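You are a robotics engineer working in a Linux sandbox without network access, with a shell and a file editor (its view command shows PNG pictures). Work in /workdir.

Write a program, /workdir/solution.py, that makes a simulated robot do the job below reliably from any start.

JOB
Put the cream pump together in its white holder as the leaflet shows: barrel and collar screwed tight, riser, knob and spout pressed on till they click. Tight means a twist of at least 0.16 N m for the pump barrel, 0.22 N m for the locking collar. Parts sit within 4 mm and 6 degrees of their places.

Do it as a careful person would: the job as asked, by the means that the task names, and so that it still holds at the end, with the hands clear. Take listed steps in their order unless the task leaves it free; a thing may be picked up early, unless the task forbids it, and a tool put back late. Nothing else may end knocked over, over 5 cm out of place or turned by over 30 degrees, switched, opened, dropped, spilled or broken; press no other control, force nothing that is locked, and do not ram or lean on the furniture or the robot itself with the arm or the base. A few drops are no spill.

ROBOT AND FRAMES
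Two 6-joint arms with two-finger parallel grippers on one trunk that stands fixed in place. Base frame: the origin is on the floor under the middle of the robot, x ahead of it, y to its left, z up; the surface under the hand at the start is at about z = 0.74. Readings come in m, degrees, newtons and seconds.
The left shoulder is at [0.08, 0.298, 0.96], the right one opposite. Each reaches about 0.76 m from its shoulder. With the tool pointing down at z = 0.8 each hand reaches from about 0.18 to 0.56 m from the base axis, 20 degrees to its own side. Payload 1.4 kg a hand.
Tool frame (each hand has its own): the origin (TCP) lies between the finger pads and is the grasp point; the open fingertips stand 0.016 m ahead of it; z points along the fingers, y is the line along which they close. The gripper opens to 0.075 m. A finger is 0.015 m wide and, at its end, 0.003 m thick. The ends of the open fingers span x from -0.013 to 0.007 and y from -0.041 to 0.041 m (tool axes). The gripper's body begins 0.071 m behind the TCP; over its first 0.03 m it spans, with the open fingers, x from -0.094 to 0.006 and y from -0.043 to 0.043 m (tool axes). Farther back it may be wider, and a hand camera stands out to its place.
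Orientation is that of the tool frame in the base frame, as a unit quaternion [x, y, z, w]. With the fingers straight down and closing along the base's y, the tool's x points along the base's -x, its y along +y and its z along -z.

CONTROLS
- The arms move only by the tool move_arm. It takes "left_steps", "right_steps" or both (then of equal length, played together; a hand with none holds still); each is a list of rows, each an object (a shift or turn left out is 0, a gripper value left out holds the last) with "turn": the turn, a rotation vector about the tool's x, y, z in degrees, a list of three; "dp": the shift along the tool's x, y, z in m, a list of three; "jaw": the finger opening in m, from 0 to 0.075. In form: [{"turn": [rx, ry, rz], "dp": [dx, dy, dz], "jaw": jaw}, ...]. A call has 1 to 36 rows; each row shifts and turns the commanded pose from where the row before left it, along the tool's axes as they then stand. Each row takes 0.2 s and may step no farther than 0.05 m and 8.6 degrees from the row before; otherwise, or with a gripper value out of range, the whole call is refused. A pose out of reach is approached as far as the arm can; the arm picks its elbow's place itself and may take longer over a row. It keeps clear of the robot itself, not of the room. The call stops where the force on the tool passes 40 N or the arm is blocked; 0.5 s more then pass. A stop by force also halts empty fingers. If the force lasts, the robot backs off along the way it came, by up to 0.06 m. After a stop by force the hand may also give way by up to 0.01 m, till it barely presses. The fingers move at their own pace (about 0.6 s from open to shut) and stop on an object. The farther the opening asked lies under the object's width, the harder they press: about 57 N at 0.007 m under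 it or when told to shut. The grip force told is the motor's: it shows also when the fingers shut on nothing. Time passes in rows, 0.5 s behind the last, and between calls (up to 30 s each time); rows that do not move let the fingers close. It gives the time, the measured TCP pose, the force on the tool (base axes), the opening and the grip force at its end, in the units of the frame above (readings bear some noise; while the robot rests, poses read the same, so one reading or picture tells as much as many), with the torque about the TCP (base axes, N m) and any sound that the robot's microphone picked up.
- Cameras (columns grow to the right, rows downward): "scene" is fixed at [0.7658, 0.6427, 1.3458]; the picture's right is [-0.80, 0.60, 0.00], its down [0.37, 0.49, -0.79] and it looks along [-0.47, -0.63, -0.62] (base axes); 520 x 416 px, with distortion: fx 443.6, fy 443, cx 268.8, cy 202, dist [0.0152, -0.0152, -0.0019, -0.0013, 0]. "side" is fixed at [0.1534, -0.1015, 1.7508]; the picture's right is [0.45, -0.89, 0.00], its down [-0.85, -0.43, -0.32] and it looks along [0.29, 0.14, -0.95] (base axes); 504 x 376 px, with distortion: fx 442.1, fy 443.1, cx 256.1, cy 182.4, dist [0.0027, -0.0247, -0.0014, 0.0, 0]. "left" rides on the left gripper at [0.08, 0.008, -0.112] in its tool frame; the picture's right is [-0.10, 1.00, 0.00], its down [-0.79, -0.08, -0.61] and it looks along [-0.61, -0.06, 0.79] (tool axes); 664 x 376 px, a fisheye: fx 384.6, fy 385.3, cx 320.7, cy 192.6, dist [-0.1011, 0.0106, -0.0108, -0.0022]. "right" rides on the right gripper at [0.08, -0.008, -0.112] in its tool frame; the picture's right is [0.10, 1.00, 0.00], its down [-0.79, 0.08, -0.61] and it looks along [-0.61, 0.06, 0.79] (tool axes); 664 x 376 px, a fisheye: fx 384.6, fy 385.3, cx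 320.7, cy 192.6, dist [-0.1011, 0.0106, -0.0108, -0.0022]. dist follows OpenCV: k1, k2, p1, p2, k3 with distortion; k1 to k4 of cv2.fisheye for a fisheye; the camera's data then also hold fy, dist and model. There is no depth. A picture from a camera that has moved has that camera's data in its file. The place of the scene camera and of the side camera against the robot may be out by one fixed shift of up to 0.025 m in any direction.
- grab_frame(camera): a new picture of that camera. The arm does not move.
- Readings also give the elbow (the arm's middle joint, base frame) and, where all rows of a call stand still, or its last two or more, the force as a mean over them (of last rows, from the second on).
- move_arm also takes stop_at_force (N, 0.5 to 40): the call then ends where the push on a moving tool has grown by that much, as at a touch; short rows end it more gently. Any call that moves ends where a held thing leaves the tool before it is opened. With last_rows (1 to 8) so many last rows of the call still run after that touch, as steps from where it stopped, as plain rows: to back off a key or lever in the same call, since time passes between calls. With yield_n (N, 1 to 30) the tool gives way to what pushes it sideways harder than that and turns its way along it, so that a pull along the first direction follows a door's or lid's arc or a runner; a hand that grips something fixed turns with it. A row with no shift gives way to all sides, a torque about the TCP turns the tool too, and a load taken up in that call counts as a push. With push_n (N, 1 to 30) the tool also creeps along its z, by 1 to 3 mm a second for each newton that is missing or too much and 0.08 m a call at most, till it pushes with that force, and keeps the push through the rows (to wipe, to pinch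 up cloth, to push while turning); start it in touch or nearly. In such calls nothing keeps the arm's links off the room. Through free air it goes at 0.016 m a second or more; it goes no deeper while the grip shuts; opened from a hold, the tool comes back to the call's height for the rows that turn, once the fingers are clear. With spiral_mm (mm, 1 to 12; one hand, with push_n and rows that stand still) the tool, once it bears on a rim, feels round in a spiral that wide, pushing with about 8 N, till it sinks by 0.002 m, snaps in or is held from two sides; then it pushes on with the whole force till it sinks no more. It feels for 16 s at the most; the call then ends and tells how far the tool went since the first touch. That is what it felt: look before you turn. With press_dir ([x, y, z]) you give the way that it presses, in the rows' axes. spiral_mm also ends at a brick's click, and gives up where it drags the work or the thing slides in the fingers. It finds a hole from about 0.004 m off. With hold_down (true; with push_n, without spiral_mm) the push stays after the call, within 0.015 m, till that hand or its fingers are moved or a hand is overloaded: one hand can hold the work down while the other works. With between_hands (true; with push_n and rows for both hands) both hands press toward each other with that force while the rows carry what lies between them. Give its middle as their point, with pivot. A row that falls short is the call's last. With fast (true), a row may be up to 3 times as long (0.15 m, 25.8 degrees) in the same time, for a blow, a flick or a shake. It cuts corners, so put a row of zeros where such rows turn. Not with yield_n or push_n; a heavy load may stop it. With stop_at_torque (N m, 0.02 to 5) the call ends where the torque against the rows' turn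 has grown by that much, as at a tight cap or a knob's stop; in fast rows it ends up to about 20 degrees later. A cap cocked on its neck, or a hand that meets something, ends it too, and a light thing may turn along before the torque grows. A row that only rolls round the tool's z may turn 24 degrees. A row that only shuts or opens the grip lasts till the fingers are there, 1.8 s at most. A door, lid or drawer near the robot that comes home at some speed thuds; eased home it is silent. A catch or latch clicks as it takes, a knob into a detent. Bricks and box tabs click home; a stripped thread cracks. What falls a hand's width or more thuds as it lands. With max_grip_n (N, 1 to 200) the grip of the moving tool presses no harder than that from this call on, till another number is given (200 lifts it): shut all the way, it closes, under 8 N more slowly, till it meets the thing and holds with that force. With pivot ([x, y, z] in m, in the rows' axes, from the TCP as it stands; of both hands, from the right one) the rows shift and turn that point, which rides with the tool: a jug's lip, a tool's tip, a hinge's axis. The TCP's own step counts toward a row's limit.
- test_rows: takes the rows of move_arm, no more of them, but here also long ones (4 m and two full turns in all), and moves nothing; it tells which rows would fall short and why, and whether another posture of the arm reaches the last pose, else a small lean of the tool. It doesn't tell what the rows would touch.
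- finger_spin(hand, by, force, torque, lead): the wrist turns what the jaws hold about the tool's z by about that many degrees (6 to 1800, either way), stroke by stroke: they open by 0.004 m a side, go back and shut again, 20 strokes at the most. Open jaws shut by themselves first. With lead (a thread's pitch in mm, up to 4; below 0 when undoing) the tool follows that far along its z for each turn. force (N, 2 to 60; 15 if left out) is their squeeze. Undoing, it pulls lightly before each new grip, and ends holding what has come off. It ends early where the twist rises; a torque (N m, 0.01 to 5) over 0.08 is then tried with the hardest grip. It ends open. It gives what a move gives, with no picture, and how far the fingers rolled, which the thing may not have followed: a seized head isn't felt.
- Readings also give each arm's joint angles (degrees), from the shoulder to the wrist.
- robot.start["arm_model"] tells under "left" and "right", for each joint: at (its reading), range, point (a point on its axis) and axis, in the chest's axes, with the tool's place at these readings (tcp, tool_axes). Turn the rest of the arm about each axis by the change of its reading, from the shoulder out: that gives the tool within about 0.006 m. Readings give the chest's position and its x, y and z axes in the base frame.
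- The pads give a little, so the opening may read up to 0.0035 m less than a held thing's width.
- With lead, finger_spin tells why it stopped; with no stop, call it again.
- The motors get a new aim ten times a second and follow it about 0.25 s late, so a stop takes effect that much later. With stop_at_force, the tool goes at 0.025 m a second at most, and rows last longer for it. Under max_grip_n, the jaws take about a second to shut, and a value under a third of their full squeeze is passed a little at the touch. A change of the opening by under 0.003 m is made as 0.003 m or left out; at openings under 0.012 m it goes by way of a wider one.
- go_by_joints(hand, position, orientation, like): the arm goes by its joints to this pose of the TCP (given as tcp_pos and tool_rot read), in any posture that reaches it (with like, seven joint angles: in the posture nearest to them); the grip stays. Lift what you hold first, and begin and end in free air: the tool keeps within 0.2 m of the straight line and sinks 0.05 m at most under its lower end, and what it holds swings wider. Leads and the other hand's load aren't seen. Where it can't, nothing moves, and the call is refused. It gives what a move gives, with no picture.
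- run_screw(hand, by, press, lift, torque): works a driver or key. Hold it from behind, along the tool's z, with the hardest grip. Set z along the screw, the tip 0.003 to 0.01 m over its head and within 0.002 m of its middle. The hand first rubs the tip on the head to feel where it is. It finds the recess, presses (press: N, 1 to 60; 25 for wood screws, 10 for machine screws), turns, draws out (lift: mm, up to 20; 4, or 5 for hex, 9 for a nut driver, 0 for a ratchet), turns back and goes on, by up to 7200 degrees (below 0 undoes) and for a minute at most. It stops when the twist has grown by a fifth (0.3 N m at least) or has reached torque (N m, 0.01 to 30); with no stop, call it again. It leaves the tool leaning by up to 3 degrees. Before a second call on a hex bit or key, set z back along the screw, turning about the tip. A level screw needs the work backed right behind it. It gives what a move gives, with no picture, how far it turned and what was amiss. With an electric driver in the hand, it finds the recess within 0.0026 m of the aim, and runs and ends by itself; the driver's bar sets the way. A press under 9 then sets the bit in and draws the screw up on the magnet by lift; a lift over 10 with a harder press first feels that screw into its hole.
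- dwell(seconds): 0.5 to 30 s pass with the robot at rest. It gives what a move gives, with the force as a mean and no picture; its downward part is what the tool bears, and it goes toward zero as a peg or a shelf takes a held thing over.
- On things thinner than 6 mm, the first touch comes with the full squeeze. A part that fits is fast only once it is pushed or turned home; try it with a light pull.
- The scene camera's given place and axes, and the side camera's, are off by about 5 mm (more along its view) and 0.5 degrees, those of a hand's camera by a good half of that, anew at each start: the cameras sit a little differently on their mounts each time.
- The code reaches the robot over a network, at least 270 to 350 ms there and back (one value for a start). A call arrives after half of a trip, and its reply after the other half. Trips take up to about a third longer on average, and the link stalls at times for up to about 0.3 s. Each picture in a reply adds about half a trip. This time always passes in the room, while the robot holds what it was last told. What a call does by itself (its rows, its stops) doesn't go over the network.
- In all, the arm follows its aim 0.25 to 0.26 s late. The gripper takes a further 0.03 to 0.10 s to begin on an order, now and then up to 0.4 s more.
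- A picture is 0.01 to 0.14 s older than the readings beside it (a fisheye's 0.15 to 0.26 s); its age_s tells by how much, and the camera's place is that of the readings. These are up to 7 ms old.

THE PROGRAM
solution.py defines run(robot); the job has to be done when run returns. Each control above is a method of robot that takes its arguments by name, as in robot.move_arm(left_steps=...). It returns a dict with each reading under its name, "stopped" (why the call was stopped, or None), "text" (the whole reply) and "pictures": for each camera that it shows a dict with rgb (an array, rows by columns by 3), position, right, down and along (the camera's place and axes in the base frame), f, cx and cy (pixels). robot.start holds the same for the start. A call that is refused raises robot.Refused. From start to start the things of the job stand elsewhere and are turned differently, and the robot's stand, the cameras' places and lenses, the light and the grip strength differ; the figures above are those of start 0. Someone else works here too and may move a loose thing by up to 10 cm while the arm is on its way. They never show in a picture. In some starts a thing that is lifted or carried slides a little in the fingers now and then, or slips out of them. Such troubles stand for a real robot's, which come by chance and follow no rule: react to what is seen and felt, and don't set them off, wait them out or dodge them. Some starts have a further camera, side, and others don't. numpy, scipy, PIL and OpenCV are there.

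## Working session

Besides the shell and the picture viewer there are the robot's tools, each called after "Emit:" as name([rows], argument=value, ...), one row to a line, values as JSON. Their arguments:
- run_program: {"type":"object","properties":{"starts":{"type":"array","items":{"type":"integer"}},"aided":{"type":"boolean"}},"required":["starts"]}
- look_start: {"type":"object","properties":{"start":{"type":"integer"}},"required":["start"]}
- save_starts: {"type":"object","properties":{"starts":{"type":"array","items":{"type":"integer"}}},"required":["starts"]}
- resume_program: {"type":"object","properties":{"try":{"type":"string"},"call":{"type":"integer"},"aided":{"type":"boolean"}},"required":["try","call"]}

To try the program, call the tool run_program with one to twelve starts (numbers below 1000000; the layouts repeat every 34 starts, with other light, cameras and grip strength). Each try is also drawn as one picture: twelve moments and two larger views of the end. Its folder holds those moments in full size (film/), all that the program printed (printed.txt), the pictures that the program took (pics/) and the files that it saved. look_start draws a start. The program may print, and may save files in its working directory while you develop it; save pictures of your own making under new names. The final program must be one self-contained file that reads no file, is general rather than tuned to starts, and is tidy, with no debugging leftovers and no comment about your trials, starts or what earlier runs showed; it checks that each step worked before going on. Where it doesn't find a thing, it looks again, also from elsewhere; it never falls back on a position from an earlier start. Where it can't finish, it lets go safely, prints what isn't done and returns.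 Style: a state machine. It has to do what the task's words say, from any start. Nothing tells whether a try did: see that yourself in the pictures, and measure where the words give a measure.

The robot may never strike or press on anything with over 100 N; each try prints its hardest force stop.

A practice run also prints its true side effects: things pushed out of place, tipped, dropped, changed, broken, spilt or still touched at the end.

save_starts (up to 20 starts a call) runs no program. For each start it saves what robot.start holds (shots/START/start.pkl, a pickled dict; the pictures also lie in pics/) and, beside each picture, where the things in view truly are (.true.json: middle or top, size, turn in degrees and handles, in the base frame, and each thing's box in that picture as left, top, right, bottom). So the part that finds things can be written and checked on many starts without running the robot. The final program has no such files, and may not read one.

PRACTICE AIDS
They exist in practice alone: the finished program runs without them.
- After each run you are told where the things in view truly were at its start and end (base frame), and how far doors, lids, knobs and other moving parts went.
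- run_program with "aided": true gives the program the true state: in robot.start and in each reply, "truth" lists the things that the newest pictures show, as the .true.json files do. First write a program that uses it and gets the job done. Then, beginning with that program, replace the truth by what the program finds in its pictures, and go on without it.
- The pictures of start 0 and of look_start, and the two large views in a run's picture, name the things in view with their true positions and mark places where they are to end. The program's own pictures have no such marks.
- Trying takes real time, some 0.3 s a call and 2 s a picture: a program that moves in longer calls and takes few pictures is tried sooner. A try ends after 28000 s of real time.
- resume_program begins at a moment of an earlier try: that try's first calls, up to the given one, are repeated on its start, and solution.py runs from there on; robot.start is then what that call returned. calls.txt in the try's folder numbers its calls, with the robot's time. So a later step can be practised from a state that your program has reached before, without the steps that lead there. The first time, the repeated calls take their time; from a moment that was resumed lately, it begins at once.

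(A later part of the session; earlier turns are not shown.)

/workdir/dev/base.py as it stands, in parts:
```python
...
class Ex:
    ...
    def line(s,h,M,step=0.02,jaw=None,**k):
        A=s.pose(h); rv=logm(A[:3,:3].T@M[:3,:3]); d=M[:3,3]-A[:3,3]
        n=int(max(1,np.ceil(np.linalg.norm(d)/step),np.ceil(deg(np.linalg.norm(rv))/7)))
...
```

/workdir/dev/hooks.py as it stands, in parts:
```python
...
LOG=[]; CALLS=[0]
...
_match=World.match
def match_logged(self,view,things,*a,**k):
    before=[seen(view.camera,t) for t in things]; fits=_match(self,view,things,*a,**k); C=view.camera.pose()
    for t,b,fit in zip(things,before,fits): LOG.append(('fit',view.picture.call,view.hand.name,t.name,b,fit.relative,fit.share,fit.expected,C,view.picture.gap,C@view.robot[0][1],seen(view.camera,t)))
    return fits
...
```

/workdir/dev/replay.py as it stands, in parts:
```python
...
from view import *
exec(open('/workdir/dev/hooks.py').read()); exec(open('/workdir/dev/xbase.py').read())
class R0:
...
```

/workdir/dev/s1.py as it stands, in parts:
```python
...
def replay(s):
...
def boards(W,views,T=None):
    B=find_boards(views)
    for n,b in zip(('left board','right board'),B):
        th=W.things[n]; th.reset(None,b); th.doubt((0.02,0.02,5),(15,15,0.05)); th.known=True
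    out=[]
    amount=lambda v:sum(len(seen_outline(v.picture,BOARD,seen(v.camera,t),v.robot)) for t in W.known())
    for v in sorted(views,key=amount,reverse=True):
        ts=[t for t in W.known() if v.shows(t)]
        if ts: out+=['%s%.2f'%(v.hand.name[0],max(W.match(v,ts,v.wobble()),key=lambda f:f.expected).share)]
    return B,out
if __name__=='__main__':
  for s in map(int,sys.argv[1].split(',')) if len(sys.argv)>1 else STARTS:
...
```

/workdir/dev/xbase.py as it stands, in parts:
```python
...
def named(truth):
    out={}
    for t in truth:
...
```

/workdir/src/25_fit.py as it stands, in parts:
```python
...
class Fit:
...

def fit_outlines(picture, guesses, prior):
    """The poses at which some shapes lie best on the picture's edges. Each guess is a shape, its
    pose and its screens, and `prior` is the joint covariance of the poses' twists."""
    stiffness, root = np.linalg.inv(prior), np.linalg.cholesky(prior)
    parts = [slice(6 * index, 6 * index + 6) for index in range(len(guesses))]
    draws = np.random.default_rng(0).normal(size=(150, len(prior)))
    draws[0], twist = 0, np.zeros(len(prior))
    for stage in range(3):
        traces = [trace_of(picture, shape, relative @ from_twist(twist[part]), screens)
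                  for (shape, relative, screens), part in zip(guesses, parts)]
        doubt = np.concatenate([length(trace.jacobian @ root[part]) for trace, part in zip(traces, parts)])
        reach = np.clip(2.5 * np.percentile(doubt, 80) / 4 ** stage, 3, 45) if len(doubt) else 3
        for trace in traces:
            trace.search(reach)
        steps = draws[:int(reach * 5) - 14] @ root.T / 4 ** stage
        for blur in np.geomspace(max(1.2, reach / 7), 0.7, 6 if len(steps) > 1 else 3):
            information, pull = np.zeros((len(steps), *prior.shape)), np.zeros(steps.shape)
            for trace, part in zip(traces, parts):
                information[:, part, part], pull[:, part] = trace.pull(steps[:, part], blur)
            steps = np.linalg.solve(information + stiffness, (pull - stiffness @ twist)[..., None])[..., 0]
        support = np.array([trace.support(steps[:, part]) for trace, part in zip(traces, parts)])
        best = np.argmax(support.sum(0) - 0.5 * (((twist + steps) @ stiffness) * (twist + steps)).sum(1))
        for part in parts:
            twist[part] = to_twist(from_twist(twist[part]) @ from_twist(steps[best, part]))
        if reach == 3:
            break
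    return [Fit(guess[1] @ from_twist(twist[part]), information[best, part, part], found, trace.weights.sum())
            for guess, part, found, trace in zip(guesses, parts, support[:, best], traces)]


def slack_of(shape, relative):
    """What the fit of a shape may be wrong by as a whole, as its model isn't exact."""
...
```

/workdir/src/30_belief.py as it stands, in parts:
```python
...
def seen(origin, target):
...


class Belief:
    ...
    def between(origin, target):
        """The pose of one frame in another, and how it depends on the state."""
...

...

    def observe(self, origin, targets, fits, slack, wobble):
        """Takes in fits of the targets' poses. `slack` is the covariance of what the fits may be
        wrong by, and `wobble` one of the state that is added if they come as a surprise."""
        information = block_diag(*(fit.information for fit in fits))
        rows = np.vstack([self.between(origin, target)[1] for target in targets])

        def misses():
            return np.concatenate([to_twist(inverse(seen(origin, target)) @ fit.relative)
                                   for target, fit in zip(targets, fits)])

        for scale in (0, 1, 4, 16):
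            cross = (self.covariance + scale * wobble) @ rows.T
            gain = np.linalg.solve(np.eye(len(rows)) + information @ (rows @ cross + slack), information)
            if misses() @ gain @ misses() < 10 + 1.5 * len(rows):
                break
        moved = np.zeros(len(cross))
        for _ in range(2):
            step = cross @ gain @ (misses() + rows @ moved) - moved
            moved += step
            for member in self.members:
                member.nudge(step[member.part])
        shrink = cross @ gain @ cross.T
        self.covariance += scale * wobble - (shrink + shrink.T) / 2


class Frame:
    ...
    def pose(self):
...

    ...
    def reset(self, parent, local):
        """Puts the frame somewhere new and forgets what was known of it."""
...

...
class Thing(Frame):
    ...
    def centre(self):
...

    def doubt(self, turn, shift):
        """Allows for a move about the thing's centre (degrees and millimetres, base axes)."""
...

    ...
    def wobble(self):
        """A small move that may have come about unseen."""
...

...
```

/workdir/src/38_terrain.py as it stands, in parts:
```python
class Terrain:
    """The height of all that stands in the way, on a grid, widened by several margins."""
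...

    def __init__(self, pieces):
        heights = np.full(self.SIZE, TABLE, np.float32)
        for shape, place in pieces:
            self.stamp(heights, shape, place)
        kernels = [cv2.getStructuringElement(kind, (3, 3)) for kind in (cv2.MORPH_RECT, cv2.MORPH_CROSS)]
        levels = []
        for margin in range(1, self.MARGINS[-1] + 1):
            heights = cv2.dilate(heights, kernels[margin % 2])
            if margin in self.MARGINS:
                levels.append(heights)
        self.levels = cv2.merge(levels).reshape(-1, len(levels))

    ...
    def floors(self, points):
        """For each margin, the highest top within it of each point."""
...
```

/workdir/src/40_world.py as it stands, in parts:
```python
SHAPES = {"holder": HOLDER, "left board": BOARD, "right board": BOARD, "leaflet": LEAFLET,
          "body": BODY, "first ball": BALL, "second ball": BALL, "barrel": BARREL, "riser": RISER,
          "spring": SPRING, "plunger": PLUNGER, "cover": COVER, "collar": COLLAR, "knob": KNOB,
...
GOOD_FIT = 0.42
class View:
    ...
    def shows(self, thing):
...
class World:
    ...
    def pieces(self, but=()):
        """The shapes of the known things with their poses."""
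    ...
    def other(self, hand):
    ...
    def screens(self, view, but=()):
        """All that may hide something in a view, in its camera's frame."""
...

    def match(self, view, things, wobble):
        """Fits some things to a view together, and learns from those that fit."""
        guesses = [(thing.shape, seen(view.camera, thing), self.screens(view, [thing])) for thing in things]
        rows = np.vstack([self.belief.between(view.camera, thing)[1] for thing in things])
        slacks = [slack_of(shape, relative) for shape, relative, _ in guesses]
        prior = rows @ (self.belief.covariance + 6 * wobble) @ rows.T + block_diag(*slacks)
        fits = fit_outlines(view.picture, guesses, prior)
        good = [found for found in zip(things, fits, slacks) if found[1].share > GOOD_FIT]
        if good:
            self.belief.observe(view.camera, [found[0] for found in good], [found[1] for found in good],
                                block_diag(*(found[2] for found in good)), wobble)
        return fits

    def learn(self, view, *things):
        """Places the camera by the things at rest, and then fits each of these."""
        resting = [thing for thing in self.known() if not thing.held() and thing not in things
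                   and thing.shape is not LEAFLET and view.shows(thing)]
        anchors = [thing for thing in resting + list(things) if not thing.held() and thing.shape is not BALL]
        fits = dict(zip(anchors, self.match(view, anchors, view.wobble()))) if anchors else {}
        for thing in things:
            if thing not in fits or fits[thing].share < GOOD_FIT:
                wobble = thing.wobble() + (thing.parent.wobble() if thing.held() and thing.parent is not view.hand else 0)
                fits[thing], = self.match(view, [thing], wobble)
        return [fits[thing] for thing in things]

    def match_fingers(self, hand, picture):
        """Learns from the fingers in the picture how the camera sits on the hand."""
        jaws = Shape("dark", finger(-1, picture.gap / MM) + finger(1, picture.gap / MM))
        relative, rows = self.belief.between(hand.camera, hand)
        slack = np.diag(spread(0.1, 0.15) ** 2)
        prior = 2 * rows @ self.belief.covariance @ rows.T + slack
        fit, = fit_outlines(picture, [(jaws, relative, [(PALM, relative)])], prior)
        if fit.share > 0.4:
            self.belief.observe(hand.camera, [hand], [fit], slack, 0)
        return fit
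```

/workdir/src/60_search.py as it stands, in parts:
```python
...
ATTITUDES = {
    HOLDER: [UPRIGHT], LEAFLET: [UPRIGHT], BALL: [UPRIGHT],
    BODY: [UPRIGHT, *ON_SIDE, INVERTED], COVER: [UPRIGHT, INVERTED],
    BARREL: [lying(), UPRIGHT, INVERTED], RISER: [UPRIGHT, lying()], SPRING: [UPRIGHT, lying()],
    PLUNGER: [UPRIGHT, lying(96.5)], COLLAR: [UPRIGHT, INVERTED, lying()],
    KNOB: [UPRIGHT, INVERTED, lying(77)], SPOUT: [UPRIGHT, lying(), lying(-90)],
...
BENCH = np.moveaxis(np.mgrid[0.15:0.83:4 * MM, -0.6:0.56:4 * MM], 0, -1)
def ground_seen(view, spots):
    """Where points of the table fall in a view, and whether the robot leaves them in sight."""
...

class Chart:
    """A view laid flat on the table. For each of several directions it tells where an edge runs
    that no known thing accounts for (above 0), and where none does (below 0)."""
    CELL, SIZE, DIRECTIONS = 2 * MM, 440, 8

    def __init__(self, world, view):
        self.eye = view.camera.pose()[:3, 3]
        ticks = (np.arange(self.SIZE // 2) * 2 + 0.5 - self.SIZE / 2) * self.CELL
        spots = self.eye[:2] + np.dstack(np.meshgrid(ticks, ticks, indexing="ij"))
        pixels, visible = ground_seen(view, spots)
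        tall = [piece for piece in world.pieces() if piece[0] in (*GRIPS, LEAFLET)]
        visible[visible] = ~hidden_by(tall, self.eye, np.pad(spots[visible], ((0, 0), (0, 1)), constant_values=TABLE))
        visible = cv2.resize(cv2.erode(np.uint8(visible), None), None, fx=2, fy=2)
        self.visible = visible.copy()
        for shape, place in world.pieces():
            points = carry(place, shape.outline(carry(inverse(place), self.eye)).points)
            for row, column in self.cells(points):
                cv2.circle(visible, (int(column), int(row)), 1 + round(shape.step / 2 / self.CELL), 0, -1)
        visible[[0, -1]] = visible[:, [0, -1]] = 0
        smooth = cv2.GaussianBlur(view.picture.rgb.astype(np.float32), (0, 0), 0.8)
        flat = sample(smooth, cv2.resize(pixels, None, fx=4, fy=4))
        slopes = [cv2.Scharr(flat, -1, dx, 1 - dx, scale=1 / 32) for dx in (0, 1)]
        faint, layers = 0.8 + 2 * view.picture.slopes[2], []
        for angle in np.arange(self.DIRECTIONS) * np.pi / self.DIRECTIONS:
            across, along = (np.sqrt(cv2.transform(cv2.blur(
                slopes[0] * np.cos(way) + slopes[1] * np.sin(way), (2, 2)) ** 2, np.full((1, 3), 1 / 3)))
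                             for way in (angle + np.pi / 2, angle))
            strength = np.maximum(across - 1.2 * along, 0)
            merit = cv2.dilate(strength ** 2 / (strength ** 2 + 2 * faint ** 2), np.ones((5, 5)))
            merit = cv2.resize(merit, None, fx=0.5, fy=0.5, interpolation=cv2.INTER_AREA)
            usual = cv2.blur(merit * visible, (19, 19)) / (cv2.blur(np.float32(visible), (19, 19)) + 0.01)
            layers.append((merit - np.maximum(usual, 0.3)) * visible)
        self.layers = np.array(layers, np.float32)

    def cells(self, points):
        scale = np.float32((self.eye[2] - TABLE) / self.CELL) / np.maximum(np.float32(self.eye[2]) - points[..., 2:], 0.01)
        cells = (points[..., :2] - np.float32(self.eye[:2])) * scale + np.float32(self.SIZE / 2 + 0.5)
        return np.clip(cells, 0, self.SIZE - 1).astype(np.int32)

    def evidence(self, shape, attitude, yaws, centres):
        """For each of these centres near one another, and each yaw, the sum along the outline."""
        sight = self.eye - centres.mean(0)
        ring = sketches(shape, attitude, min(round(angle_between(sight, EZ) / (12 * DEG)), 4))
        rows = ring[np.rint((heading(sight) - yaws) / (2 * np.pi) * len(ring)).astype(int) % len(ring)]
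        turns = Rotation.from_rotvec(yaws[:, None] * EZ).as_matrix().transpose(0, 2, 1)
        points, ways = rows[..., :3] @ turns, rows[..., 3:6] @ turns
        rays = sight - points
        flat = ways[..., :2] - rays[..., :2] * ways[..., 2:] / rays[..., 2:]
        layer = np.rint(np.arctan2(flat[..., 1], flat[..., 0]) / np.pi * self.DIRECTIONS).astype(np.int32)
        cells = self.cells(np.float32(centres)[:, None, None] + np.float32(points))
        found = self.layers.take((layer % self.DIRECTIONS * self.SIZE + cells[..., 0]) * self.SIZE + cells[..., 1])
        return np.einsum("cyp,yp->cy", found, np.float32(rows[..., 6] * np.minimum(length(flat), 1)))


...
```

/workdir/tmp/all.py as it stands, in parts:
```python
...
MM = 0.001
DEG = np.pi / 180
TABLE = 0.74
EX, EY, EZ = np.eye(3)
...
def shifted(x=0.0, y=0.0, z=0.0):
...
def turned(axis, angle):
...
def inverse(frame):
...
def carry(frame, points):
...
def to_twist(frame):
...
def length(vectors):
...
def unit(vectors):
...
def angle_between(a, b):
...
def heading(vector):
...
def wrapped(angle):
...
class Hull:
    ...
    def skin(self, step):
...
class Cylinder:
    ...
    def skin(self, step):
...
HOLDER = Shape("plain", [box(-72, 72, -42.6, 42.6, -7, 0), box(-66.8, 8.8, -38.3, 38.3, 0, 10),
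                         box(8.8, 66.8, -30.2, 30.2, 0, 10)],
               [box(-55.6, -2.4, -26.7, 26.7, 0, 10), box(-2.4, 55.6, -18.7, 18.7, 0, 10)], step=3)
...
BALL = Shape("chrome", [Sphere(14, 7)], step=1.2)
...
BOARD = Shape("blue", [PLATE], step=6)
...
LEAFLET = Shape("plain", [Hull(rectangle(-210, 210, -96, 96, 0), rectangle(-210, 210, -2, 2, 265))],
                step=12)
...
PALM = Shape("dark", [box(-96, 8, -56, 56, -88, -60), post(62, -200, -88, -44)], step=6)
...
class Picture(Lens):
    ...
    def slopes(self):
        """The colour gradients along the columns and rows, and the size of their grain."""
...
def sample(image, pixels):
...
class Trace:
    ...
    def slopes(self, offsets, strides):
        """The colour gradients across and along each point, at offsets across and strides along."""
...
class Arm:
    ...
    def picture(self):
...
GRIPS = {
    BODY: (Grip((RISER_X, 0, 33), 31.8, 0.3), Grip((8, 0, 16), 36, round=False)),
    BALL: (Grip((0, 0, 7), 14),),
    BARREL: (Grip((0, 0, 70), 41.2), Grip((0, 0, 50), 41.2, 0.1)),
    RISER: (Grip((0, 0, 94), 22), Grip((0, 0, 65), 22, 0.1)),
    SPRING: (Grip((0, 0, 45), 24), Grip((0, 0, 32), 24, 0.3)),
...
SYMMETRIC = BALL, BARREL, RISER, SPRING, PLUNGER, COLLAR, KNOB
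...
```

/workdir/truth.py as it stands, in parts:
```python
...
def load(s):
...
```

```bash
cd /workdir && python - <<'E'
p='src/25_fit.py'; s=open(p).read()
s=s.replace('''def fit_outlines(picture, guesses, prior):
    """The poses at which some shapes lie best on the picture's edges. Each guess is a shape, its
    pose and its screens, and `prior` is the joint covariance of the poses' twists."""''','''def fit_outlines(guesses, prior):
    """The poses at which some shapes lie best on the edges in pictures. Each guess is a picture, a
    shape, its pose and its screens, and `prior` is the joint covariance of the poses' twists."""''')
s=s.replace("for (shape, relative, screens), part in zip(guesses, parts)]","for (picture, shape, relative, screens), part in zip(guesses, parts)]")
s=s.replace("Fit(guess[1] @","Fit(guess[2] @")
open(p,'w').write(s)
p='src/30_belief.py'; s=open(p).read()
s=s.replace('''    def observe(self, origin, targets, fits, slack, wobble):
        """Takes in fits of the targets' poses. `slack` is the covariance of what the fits may be
        wrong by, and `wobble` one of the state that is added if they come as a surprise."""''','''    def observe(self, pairs, fits, slack, wobble):
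        """Takes in fits of one frame's pose in another. `slack` is the covariance of what the fits
        may be wrong by, and `wobble` one of the state that is added if they come as a surprise."""''')
s=s.replace("self.between(origin, target)[1] for target in targets","self.between(*pair)[1] for pair in pairs")
s=s.replace('''to_twist(inverse(seen(origin, target)) @ fit.relative)
                                   for target, fit in zip(targets, fits)])''','''to_twist(inverse(seen(*pair)) @ fit.relative)
                                   for pair, fit in zip(pairs, fits)])''')
open(p,'w').write(s)
p='src/40_world.py'; s=open(p).read()
a=s.index('    def match(self'); b=s.index('    def learn(')
s=s[:a]+'''    def fit(self, sights, wobble):
        """Fits things to views all together. Each sight is a view and a thing."""
        guesses = [(view.picture, thing.shape, seen(view.camera, thing), self.screens(view, [thing]))
                   for view, thing in sights]
        rows = np.vstack([self.belief.between(view.camera, thing)[1] for view, thing in sights])
        slack = block_diag(*(slack_of(*guess[1:3]) for guess in guesses))
        return fit_outlines(guesses, rows @ (self.belief.covariance + 6 * wobble) @ rows.T + slack)

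    def match(self, sights, wobble):
        """Fits things to views, and learns from those that fit."""
        fits = self.fit(sights, wobble)
        good = [((view.camera, thing), fit, slack_of(thing.shape, fit.relative))
                for (view, thing), fit in zip(sights, fits) if fit.share > GOOD_FIT]
        if good:
            pairs, good_fits, slacks = zip(*good)
            self.belief.observe(pairs, good_fits, block_diag(*slacks), wobble)
        return fits

'''+s[b:]
s=s.replace("self.match(view, anchors, view.wobble())","self.match([(view, thing) for thing in anchors], view.wobble())")
s=s.replace("self.match(view, [thing], wobble)","self.match([(view, thing)], wobble)")
s=s.replace("fit_outlines(picture, [(jaws, relative, [(PALM, relative)])], prior)","fit_outlines([(picture, jaws, relative, [(PALM, relative)])], prior)")
s=s.replace("self.belief.observe(hand.camera, [hand], [fit], slack, 0)","self.belief.observe([(hand.camera, hand)], [fit], slack, 0)")
open(p,'w').write(s)
p='dev/hooks.py'; s=open(p).read()
a=s.index('def match_logged'); b=s.index('_pinit=')
s=s[:a]+'''def match_logged(self,sights,*a,**k):
    before=[seen(v.camera,t) for v,t in sights]; fits=_match(self,sights,*a,**k)
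    for (view,t),b,fit in zip(sights,before,fits): C=view.camera.pose(); LOG.append(('fit',view.picture.call,view.hand.name,t.name,b,fit.relative,fit.share,fit.expected,C,view.picture.gap,C@view.robot[0][1],seen(view.camera,t)))
    return fits
'''+s[b:]
open(p,'w').write(s)

p='src/60_search.py'; s=open(p).read()
a=s.index('class Chart:')
s=s[:a]+'''class Chart:
    """A view laid flat on the table. For each of several directions it tells where an edge runs
    that no known thing accounts for (above 0), and where none does (below 0)."""
    CELL, SIZE, DIRECTIONS = 2 * MM, 440, 8

    def __init__(self, view):
        self.view, self.eye = view, view.camera.pose()[:3, 3]
        ticks = (np.arange(self.SIZE // 2) * 2 + 0.5 - self.SIZE / 2) * self.CELL
        pixels, visible = ground_seen(view, self.eye[:2] + np.dstack(np.meshgrid(ticks, ticks, indexing="ij")))
        self.open = cv2.resize(cv2.erode(np.float32(visible), None, borderValue=0), None, fx=2, fy=2)
        smooth = cv2.GaussianBlur(view.picture.rgb.astype(np.float32), (0, 0), 0.8)
        flat = sample(smooth, cv2.resize(np.float32(pixels), None, fx=4, fy=4))
        down, right = (cv2.Scharr(flat, -1, dx, 1 - dx, scale=1 / 32) for dx in (0, 1))
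        dd, dr, rr = (cv2.blur(cv2.transform(a * b, np.full((1, 3), 1 / 3)), (3, 3))
                      for a, b in ((down, down), (down, right), (right, right)))
        faint, layers = 0.8 + 2 * view.picture.slopes[2], []
        for angle in np.arange(self.DIRECTIONS) * np.pi / self.DIRECTIONS:
            cos, sin = float(np.cos(angle)), float(np.sin(angle))
            along = abs(dd * cos ** 2 + dr * (2 * cos * sin) + rr * sin ** 2)
            strength = np.maximum(np.sqrt(abs(dd + rr - along)) - 1.2 * np.sqrt(along), 0) ** 2
            merit = cv2.dilate(strength / (strength + 2 * faint ** 2), np.ones((5, 5)))
            merit = cv2.resize(merit, None, fx=0.5, fy=0.5, interpolation=cv2.INTER_AREA)
            usual = cv2.blur(merit * self.open, (19, 19)) / (cv2.blur(self.open, (19, 19)) + 0.01)
            layers.append((merit - np.maximum(usual, 0.3)) * self.open)
        self.layers = np.array(layers)

    def cells(self, x, y, z):
        east, north, up = np.float32(self.eye)
        scale = np.float32((up - TABLE) / self.CELL) / np.maximum(up - z, np.float32(0.01))
        row, column = (np.clip(offset * scale + (self.SIZE + 1) / 2, 0, self.SIZE - 1).astype(np.int32)
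                       for offset in (x - east, y - north))
        return row, column

    def account_for(self, shape, place):
        """Takes a known thing's edges out, and all that it hides unless things may lie on it."""
        kept = np.ones(self.open.shape, np.float32)
        points = carry(place, shape.outline(carry(inverse(place), self.eye)).points)
        for row, column in zip(*self.cells(*points.T)):
            cv2.circle(kept, (int(column), int(row)), 1 + round(shape.step / 2 / self.CELL), 0, -1)
        for solid in shape.solids if shape is LEAFLET or shape in GRIPS else ():
            cells = np.stack(self.cells(*carry(place, solid.skin(3 * shape.step)).T)[::-1], 1)
            cv2.fillConvexPoly(kept, cv2.convexHull(cells), 0)
        self.layers *= kept
        self.open *= kept

    def evidence(self, shape, attitude, yaws, centres):
        """For each of these centres near one another, and each yaw, the sum along the outline."""
        sight = self.eye - centres.mean(0)
        ring = sketches(shape, attitude, min(round(angle_between(sight, EZ) / (12 * DEG)), 4))
        rows = ring[np.rint((heading(sight) - yaws) / (2 * np.pi) * len(ring)).astype(int) % len(ring)]
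        turns = Rotation.from_rotvec(yaws[:, None] * EZ).as_matrix().transpose(0, 2, 1)
        points, ways = rows[..., :3] @ turns, rows[..., 3:6] @ turns
        rays = sight - points
        flat = ways[..., :2] - rays[..., :2] * ways[..., 2:] / rays[..., 2:]
        layer = np.rint(np.arctan2(flat[..., 1], flat[..., 0]) / np.pi * self.DIRECTIONS).astype(np.int32)
        row, column = self.cells(*(np.float32(centres[:, axis, None, None]) + np.float32(points[..., axis])
                                   for axis in range(3)))
        found = self.layers.take((layer % self.DIRECTIONS * self.SIZE + row) * self.SIZE + column)
        return np.einsum("cyp,yp->cy", found, np.float32(rows[..., 6] * np.minimum(length(flat), 1)))


def resting(shape, attitude):
    """The pose of a shape that rests on z = 0 with its centre over the origin."""
    place = ATTITUDES[shape][attitude] @ shifted(*-shape.centre)
    return shifted(z=-carry(place, shape.skin)[:, 2].min()) @ place


@lru_cache(maxsize=None)
def sketches(shape, attitude, lean):
    """Some points of the outline with their directions and weights, as seen from all round."""
    place, ring = ATTITUDES[shape][attitude] @ shifted(*-shape.centre), []
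    for azimuth in range(0, 360, 20 if lean else 360):
        eye = carry(turned(EZ, azimuth * DEG) @ turned(EY, lean * 12 * DEG), 0.35 * EZ)
        outline = shape.outline(carry(inverse(place), eye))
        ways = outline.ways @ place[:3, :3].T
        weights = np.cumsum(np.where(outline.outer, 1, 0.5) * length(np.cross(ways, unit(eye))))
        count = int(np.clip(shape.radius / (1.5 * MM), 16, 80))
        chosen = np.searchsorted(weights, (np.arange(count) + 0.5) / count * weights[-1])
        ring.append(np.c_[carry(place, outline.points[chosen]), ways[chosen],
                          np.full(count, weights[-1] / count * shape.step / (8 * MM))])
    return np.array(ring)


class Search:
    """Finds things in kept views, one after the other. What is found can't mislead any more."""

    def __init__(self, world, views):
        self.world, self.views = world, views
        self.charts = [Chart(view) for view in views]
        self.floor, self.free = np.full(BENCH.shape[:2], TABLE), np.ones(BENCH.shape[:2], bool)
        for piece in world.pieces():
            self.account_for(*piece)

    def account_for(self, shape, place):
        for chart in self.charts:
            chart.account_for(shape, place)
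        tops = Terrain([(shape, place)], 1).floors(BENCH)[..., 0]
        if shape is LEAFLET or shape in GRIPS:
            self.free &= tops < TABLE + MM
        elif shape in (BOARD, HOLDER):
            self.floor = np.maximum(self.floor, tops)

    def busy(self, reach):
        """The free spots that have unexplained edges near them in a good part of their views."""
        edges, seen_from, size = 0, 0, (1 + 2 * int(reach / Chart.CELL),) * 2
        for chart in self.charts:
            cells = chart.cells(BENCH[..., 0], BENCH[..., 1], self.floor + 5 * MM)
            near = cv2.blur(np.maximum(chart.layers.max(0), 0), size)[cells]
            edges, seen_from = edges + np.minimum(near / 0.1, 1), seen_from + cv2.blur(chart.open, size)[cells]
        return self.free & (edges > 0.45 * seen_from + 0.2)

    def candidates(self, shape, attitude, busy):
        """The likeliest poses of a shape that rests in this attitude, with their scores."""
        place = resting(shape, attitude)
        reach = length(carry(place, shape.skin)[:, :2]).max()
        steps = 1 if shape in SYMMETRIC and abs(place[2, 2]) > 0.99 else int(np.clip(reach / (1.4 * MM), 12, 120))
        yaws = np.arange(steps) * 2 * np.pi / steps
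        if shape in (HOLDER, LEAFLET):
            yaws = yaws[abs(yaws - 1.5 * np.pi) < 20 * DEG]
        size = (1 + 2 * int(reach / (8 * MM)),) * 2
        floor = self.floor if shape is BALL else cv2.blur(np.minimum(self.floor, TABLE + 8 * MM), size)
        spots = np.dstack([BENCH, floor])[busy]
        centres, scores = spots + carry(place, shape.centre), np.zeros((len(spots), len(yaws)), np.float32)
        tiles = np.argwhere(busy) // 20 @ (1000, 1)
        for tile in (tiles == number for number in np.unique(tiles)):
            for chart in self.charts:
                if shape is LEAFLET or chart.open[chart.cells(*centres[tile].T)].any():
                    scores[tile] += chart.evidence(shape, attitude, yaws, centres[tile])
        found = []
        while len(found) < 6 and scores.max(initial=0) > 0:
            spot, yaw = np.unravel_index(scores.argmax(), scores.shape)
            found.append((scores.max(), shifted(*spots[spot]) @ turned(EZ, yaws[yaw]) @ place))
            near = length(spots - spots[spot]) < max(0.012, 0.4 * reach)
            scores[np.ix_(near, np.cos(yaws - yaws[yaw]) > 0)] = 0
        return found

    def sights(self, thing, place):
        """Supposes that the thing has about this pose, and gives the views to test that in."""
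        thing.reset(None, place)
        edge = thing.shape in GRIPS and np.ptp(self.floor[length(BENCH - thing.centre()[:2]) < thing.shape.radius]) > 0
        thing.doubt((5, 5, 3) if edge else (0.5, 0.5, 3), (2, 2, 2 if edge else 0.7))
        return [(view, thing) for view in self.views if view.shows(thing)]

    def merit(self, thing, place):
        sights = self.sights(thing, place)
        fits = self.world.fit(sights, 0) if sights else []
        support, expected = sum(fit.support for fit in fits), sum(fit.expected for fit in fits)
        return support - 0.3 * expected, support / (expected + 1)

    def find(self, thing, hints=()):
        shape = thing.shape
        busy = self.busy(np.clip(0.6 * shape.radius, 0.008, 0.04))
        found = [entry for attitude in range(len(ATTITUDES[shape])) for entry in self.candidates(shape, attitude, busy)]
        found.sort(key=lambda entry: -entry[0])
        places = [*hints, *(place for score, place in found[:8] if score > 0.45 * found[0][0])]
        merits = [self.merit(thing, place) for place in places]
        self.report = [(score, place, merit) for score, place, merit in zip([0] * len(hints) + [f[0] for f in found], places, merits)]
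        thing.known = bool(places) and max(merits)[0] > 0
        if thing.known:
            self.world.match(self.sights(thing, places[merits.index(max(merits))]), 0)
            self.account_for(shape, thing.pose())
        return thing.known
'''
open(p,'w').write(s)
p='src/38_terrain.py'; s=open(p).read()
s=s.replace("def __init__(self, pieces):","def __init__(self, pieces, widest=MARGINS[-1]):").replace("range(1, self.MARGINS[-1] + 1)","range(1, widest + 1)")
open(p,'w').write(s)
E
cd dev; sed -i 's/W.match(v,ts,v.wobble())/W.match([(v,t) for t in ts],v.wobble())/' s1.py
cat > s2.py <<'E'
from s1 import *
ORDER=['leaflet','holder','riser','spout','body','cover','collar','knob','barrel','plunger','spring','first ball','second ball']
def detect(s,verbose=0):
    W,views=replay(s); T=named(load(s)); boards(W,views); t0=time.time(); S=Search(W,views); line=[]; tt=[time.time()-t0]
    for n in ORDER:
        th=W.things[n]; b=W.things['right board'].pose(); t0=time.time()
        hints={'riser':[b@shifted(0,0.05,0)],'spout':[b@shifted(0.075,0.075,0.016)]}.get(n,[])
        S.find(th,hints); tt.append(time.time()-t0)
        def err(p):
            if n not in T: return '%s%.0f'%(p[:2,3].round(3),heading(p[:3,0])/DEG)
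            e=min((length(carry(p,th.shape.centre)-T[m]['centre']) for m in (('first ball','second ball') if 'ball' in n else (n,)) if m in T))*1e3
            return '%.0f/%.0f'%(e,angle_between(p[:3,2],EZ)/DEG)+('' if th.shape in SYMMETRIC and abs(p[2,2])>.7 else '/%.0f'%(wrapped(heading(p[:3,2 if th.shape in SYMMETRIC else 0])-T[n]['yaw']*DEG)/DEG))
        R=sorted(S.report,key=lambda r:-r[2][0])
        if verbose: print('%-11s %.1fs'%(n,tt[-1]),n in T and T[n]['tilt'],err(th.pose()) if th.known else 'NONE','::',' | '.join('%.0f %.0f %.2f %s'%(sc,*m,err(p)) for sc,p,m in R[:4]))
        line.append('%s %s(%.0f:%.0f %.2f)'%(n[:4],err(th.pose()) if th.known else 'NONE',*([r[2][0] for r in R]+[0,0])[:2],R[0][2][1] if R else 0))
    print(s,'%.0fs'%sum(tt),'' if verbose else ' '.join(line)); return W,views,S
if __name__=='__main__':
  for s in map(int,sys.argv[1].split(',')): detect(s,len(sys.argv)>2)
E
python s2.py 11 v
```

```text
leaflet     4.8s False [ 0.677 -0.099]-89 :: 129 99 0.59 [ 0.678 -0.1  ]-90 | 65 48 0.46 [ 0.678 -0.196]-90
holder      1.6s False [ 0.387 -0.099]-90 :: 142 269 0.67 [ 0.386 -0.1  ]-92
riser       3.9s 0 5/1 :: 32 72 0.69 6/0 | 0 71 0.69 2/0 | 34 -4 0.26 734/90/-1 | 37 -4 0.26 226/90/-177
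spout       5.1s 1 4/0/-0 :: 0 32 0.64 4/0/0 | 19 -8 0.24 381/90/-16 | 20 -10 0.22 381/0/-172 | 29 -11 0.22 384/0/-20
body        5.3s 0 2/0/0 :: 84 81 0.71 3/0/3 | 55 -24 0.19 298/0/-38
cover       4.4s 6 7/7/1 :: 103 137 0.68 11/0/2 | 73 69 0.50 11/0/178 | 92 39 0.38 11/180/-2 | 65 31 0.37 12/180/-178
collar      1.8s 0 3/0 :: 52 35 0.65 5/0 | 40 24 0.51 5/180 | 30 -6 0.23 203/180
knob        0.6s 0 5/0 :: 39 20 0.73 4/0 | 35 7 0.44 7/180 | 23 5 0.42 8/77/-12
barrel      2.2s 90 2/90/-179 :: 37 36 0.48 3/90/176 | 41 14 0.37 3/90/-4 | 19 -1 0.29 492/90/138
plunger     3.0s 96 1/96/125 :: 45 75 0.70 2/96/119 | 31 21 0.50 254/0 | 21 15 0.40 60/96/-74 | 23 4 0.32 42/0
spring      1.3s 0 1/0 :: 21 12 0.58 3/0 | 12 -9 0.09 133/90/-73 | 13 -10 0.09 156/90/-73 | 14 -10 0.09 145/90/-73
first ball  2.0s 0 106/0 :: 7 5 0.51 105/0 | 8 2 0.43 317/0 | 6 2 0.42 302/0 | 11 2 0.40 4/0
second ball 1.2s 0 316/0 :: 8 3 0.43 317/0 | 11 2 0.40 4/0 | 6 2 0.40 302/0 | 6 2 0.39 3/0
11 39s 
```

```bash
cd /workdir && wc -l src/*.py dev/*.py && cat build.sh
```

```text
   105 src/00_head.py
   205 src/10_shapes.py
    55 src/15_models.py
   136 src/20_camera.py
    69 src/25_fit.py
   195 src/30_belief.py
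    98 src/35_hand.py
    68 src/38_terrain.py
   101 src/40_world.py
   155 src/50_arm.py
   124 src/55_grasp.py
   216 src/60_search.py
    26 src/65_steps.py
   103 src/70_cell.py
   143 src/72_join.py
    99 dev/base.py
    54 dev/cal1.py
    40 dev/cal2.py
    21 dev/calm.py
    22 dev/e1.py
    32 dev/e2.py
    27 dev/e3.py
    27 dev/fake.py
    52 dev/free.py
    33 dev/hooks.py
    37 dev/lib.py
    14 dev/moves.py
    13 dev/plot.py
    31 dev/refine.py
    75 dev/reg.py
    33 dev/replay.py
    28 dev/s1.py
    18 dev/s2.py
     4 dev/show.py
    14 dev/sv.py
    24 dev/t1.py
    18 dev/t10.py
    14 dev/t11.py
    23 dev/t12.py
     5 dev/t13.py
    20 dev/t14.py
    19 dev/t15.py
    14 dev/t16.py
     8 dev/t17.py
    12 dev/t18.py
    12 dev/t19.py
    19 dev/t2.py
    12 dev/t20.py
     4 dev/t21.py
    14 dev/t22.py
    15 dev/t23.py
    10 dev/t24.py
    15 dev/t25.py
    24 dev/t26.py
    21 dev/t27.py
    11 dev/t28.py
    10 dev/t3.py
    21 dev/t4.py
    36 dev/t5.py
    13 dev/t6.py
    28 dev/t7.py
     8 dev/t8.py
    31 dev/t9.py
    25 dev/util.py
    17 dev/v1.py
    24 dev/view.py
    23 dev/x1.py
    11 dev/x2.py
    19 dev/x3.py
     6 dev/x4.py
     8 dev/x5.py
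     6 dev/xb.py
   109 dev/xbase.py
  3182 total
#!/bin/sh
# ./build.sh -> final ; ./build.sh dev/x.py -> with hooks and that run()
cd /workdir
if [ -z "$1" ]; then cat src/*.py > solution.py; else cat src/*.py dev/hooks.py "$@" > solution.py; fi
python -c "import solution" && wc -l solution.py
```

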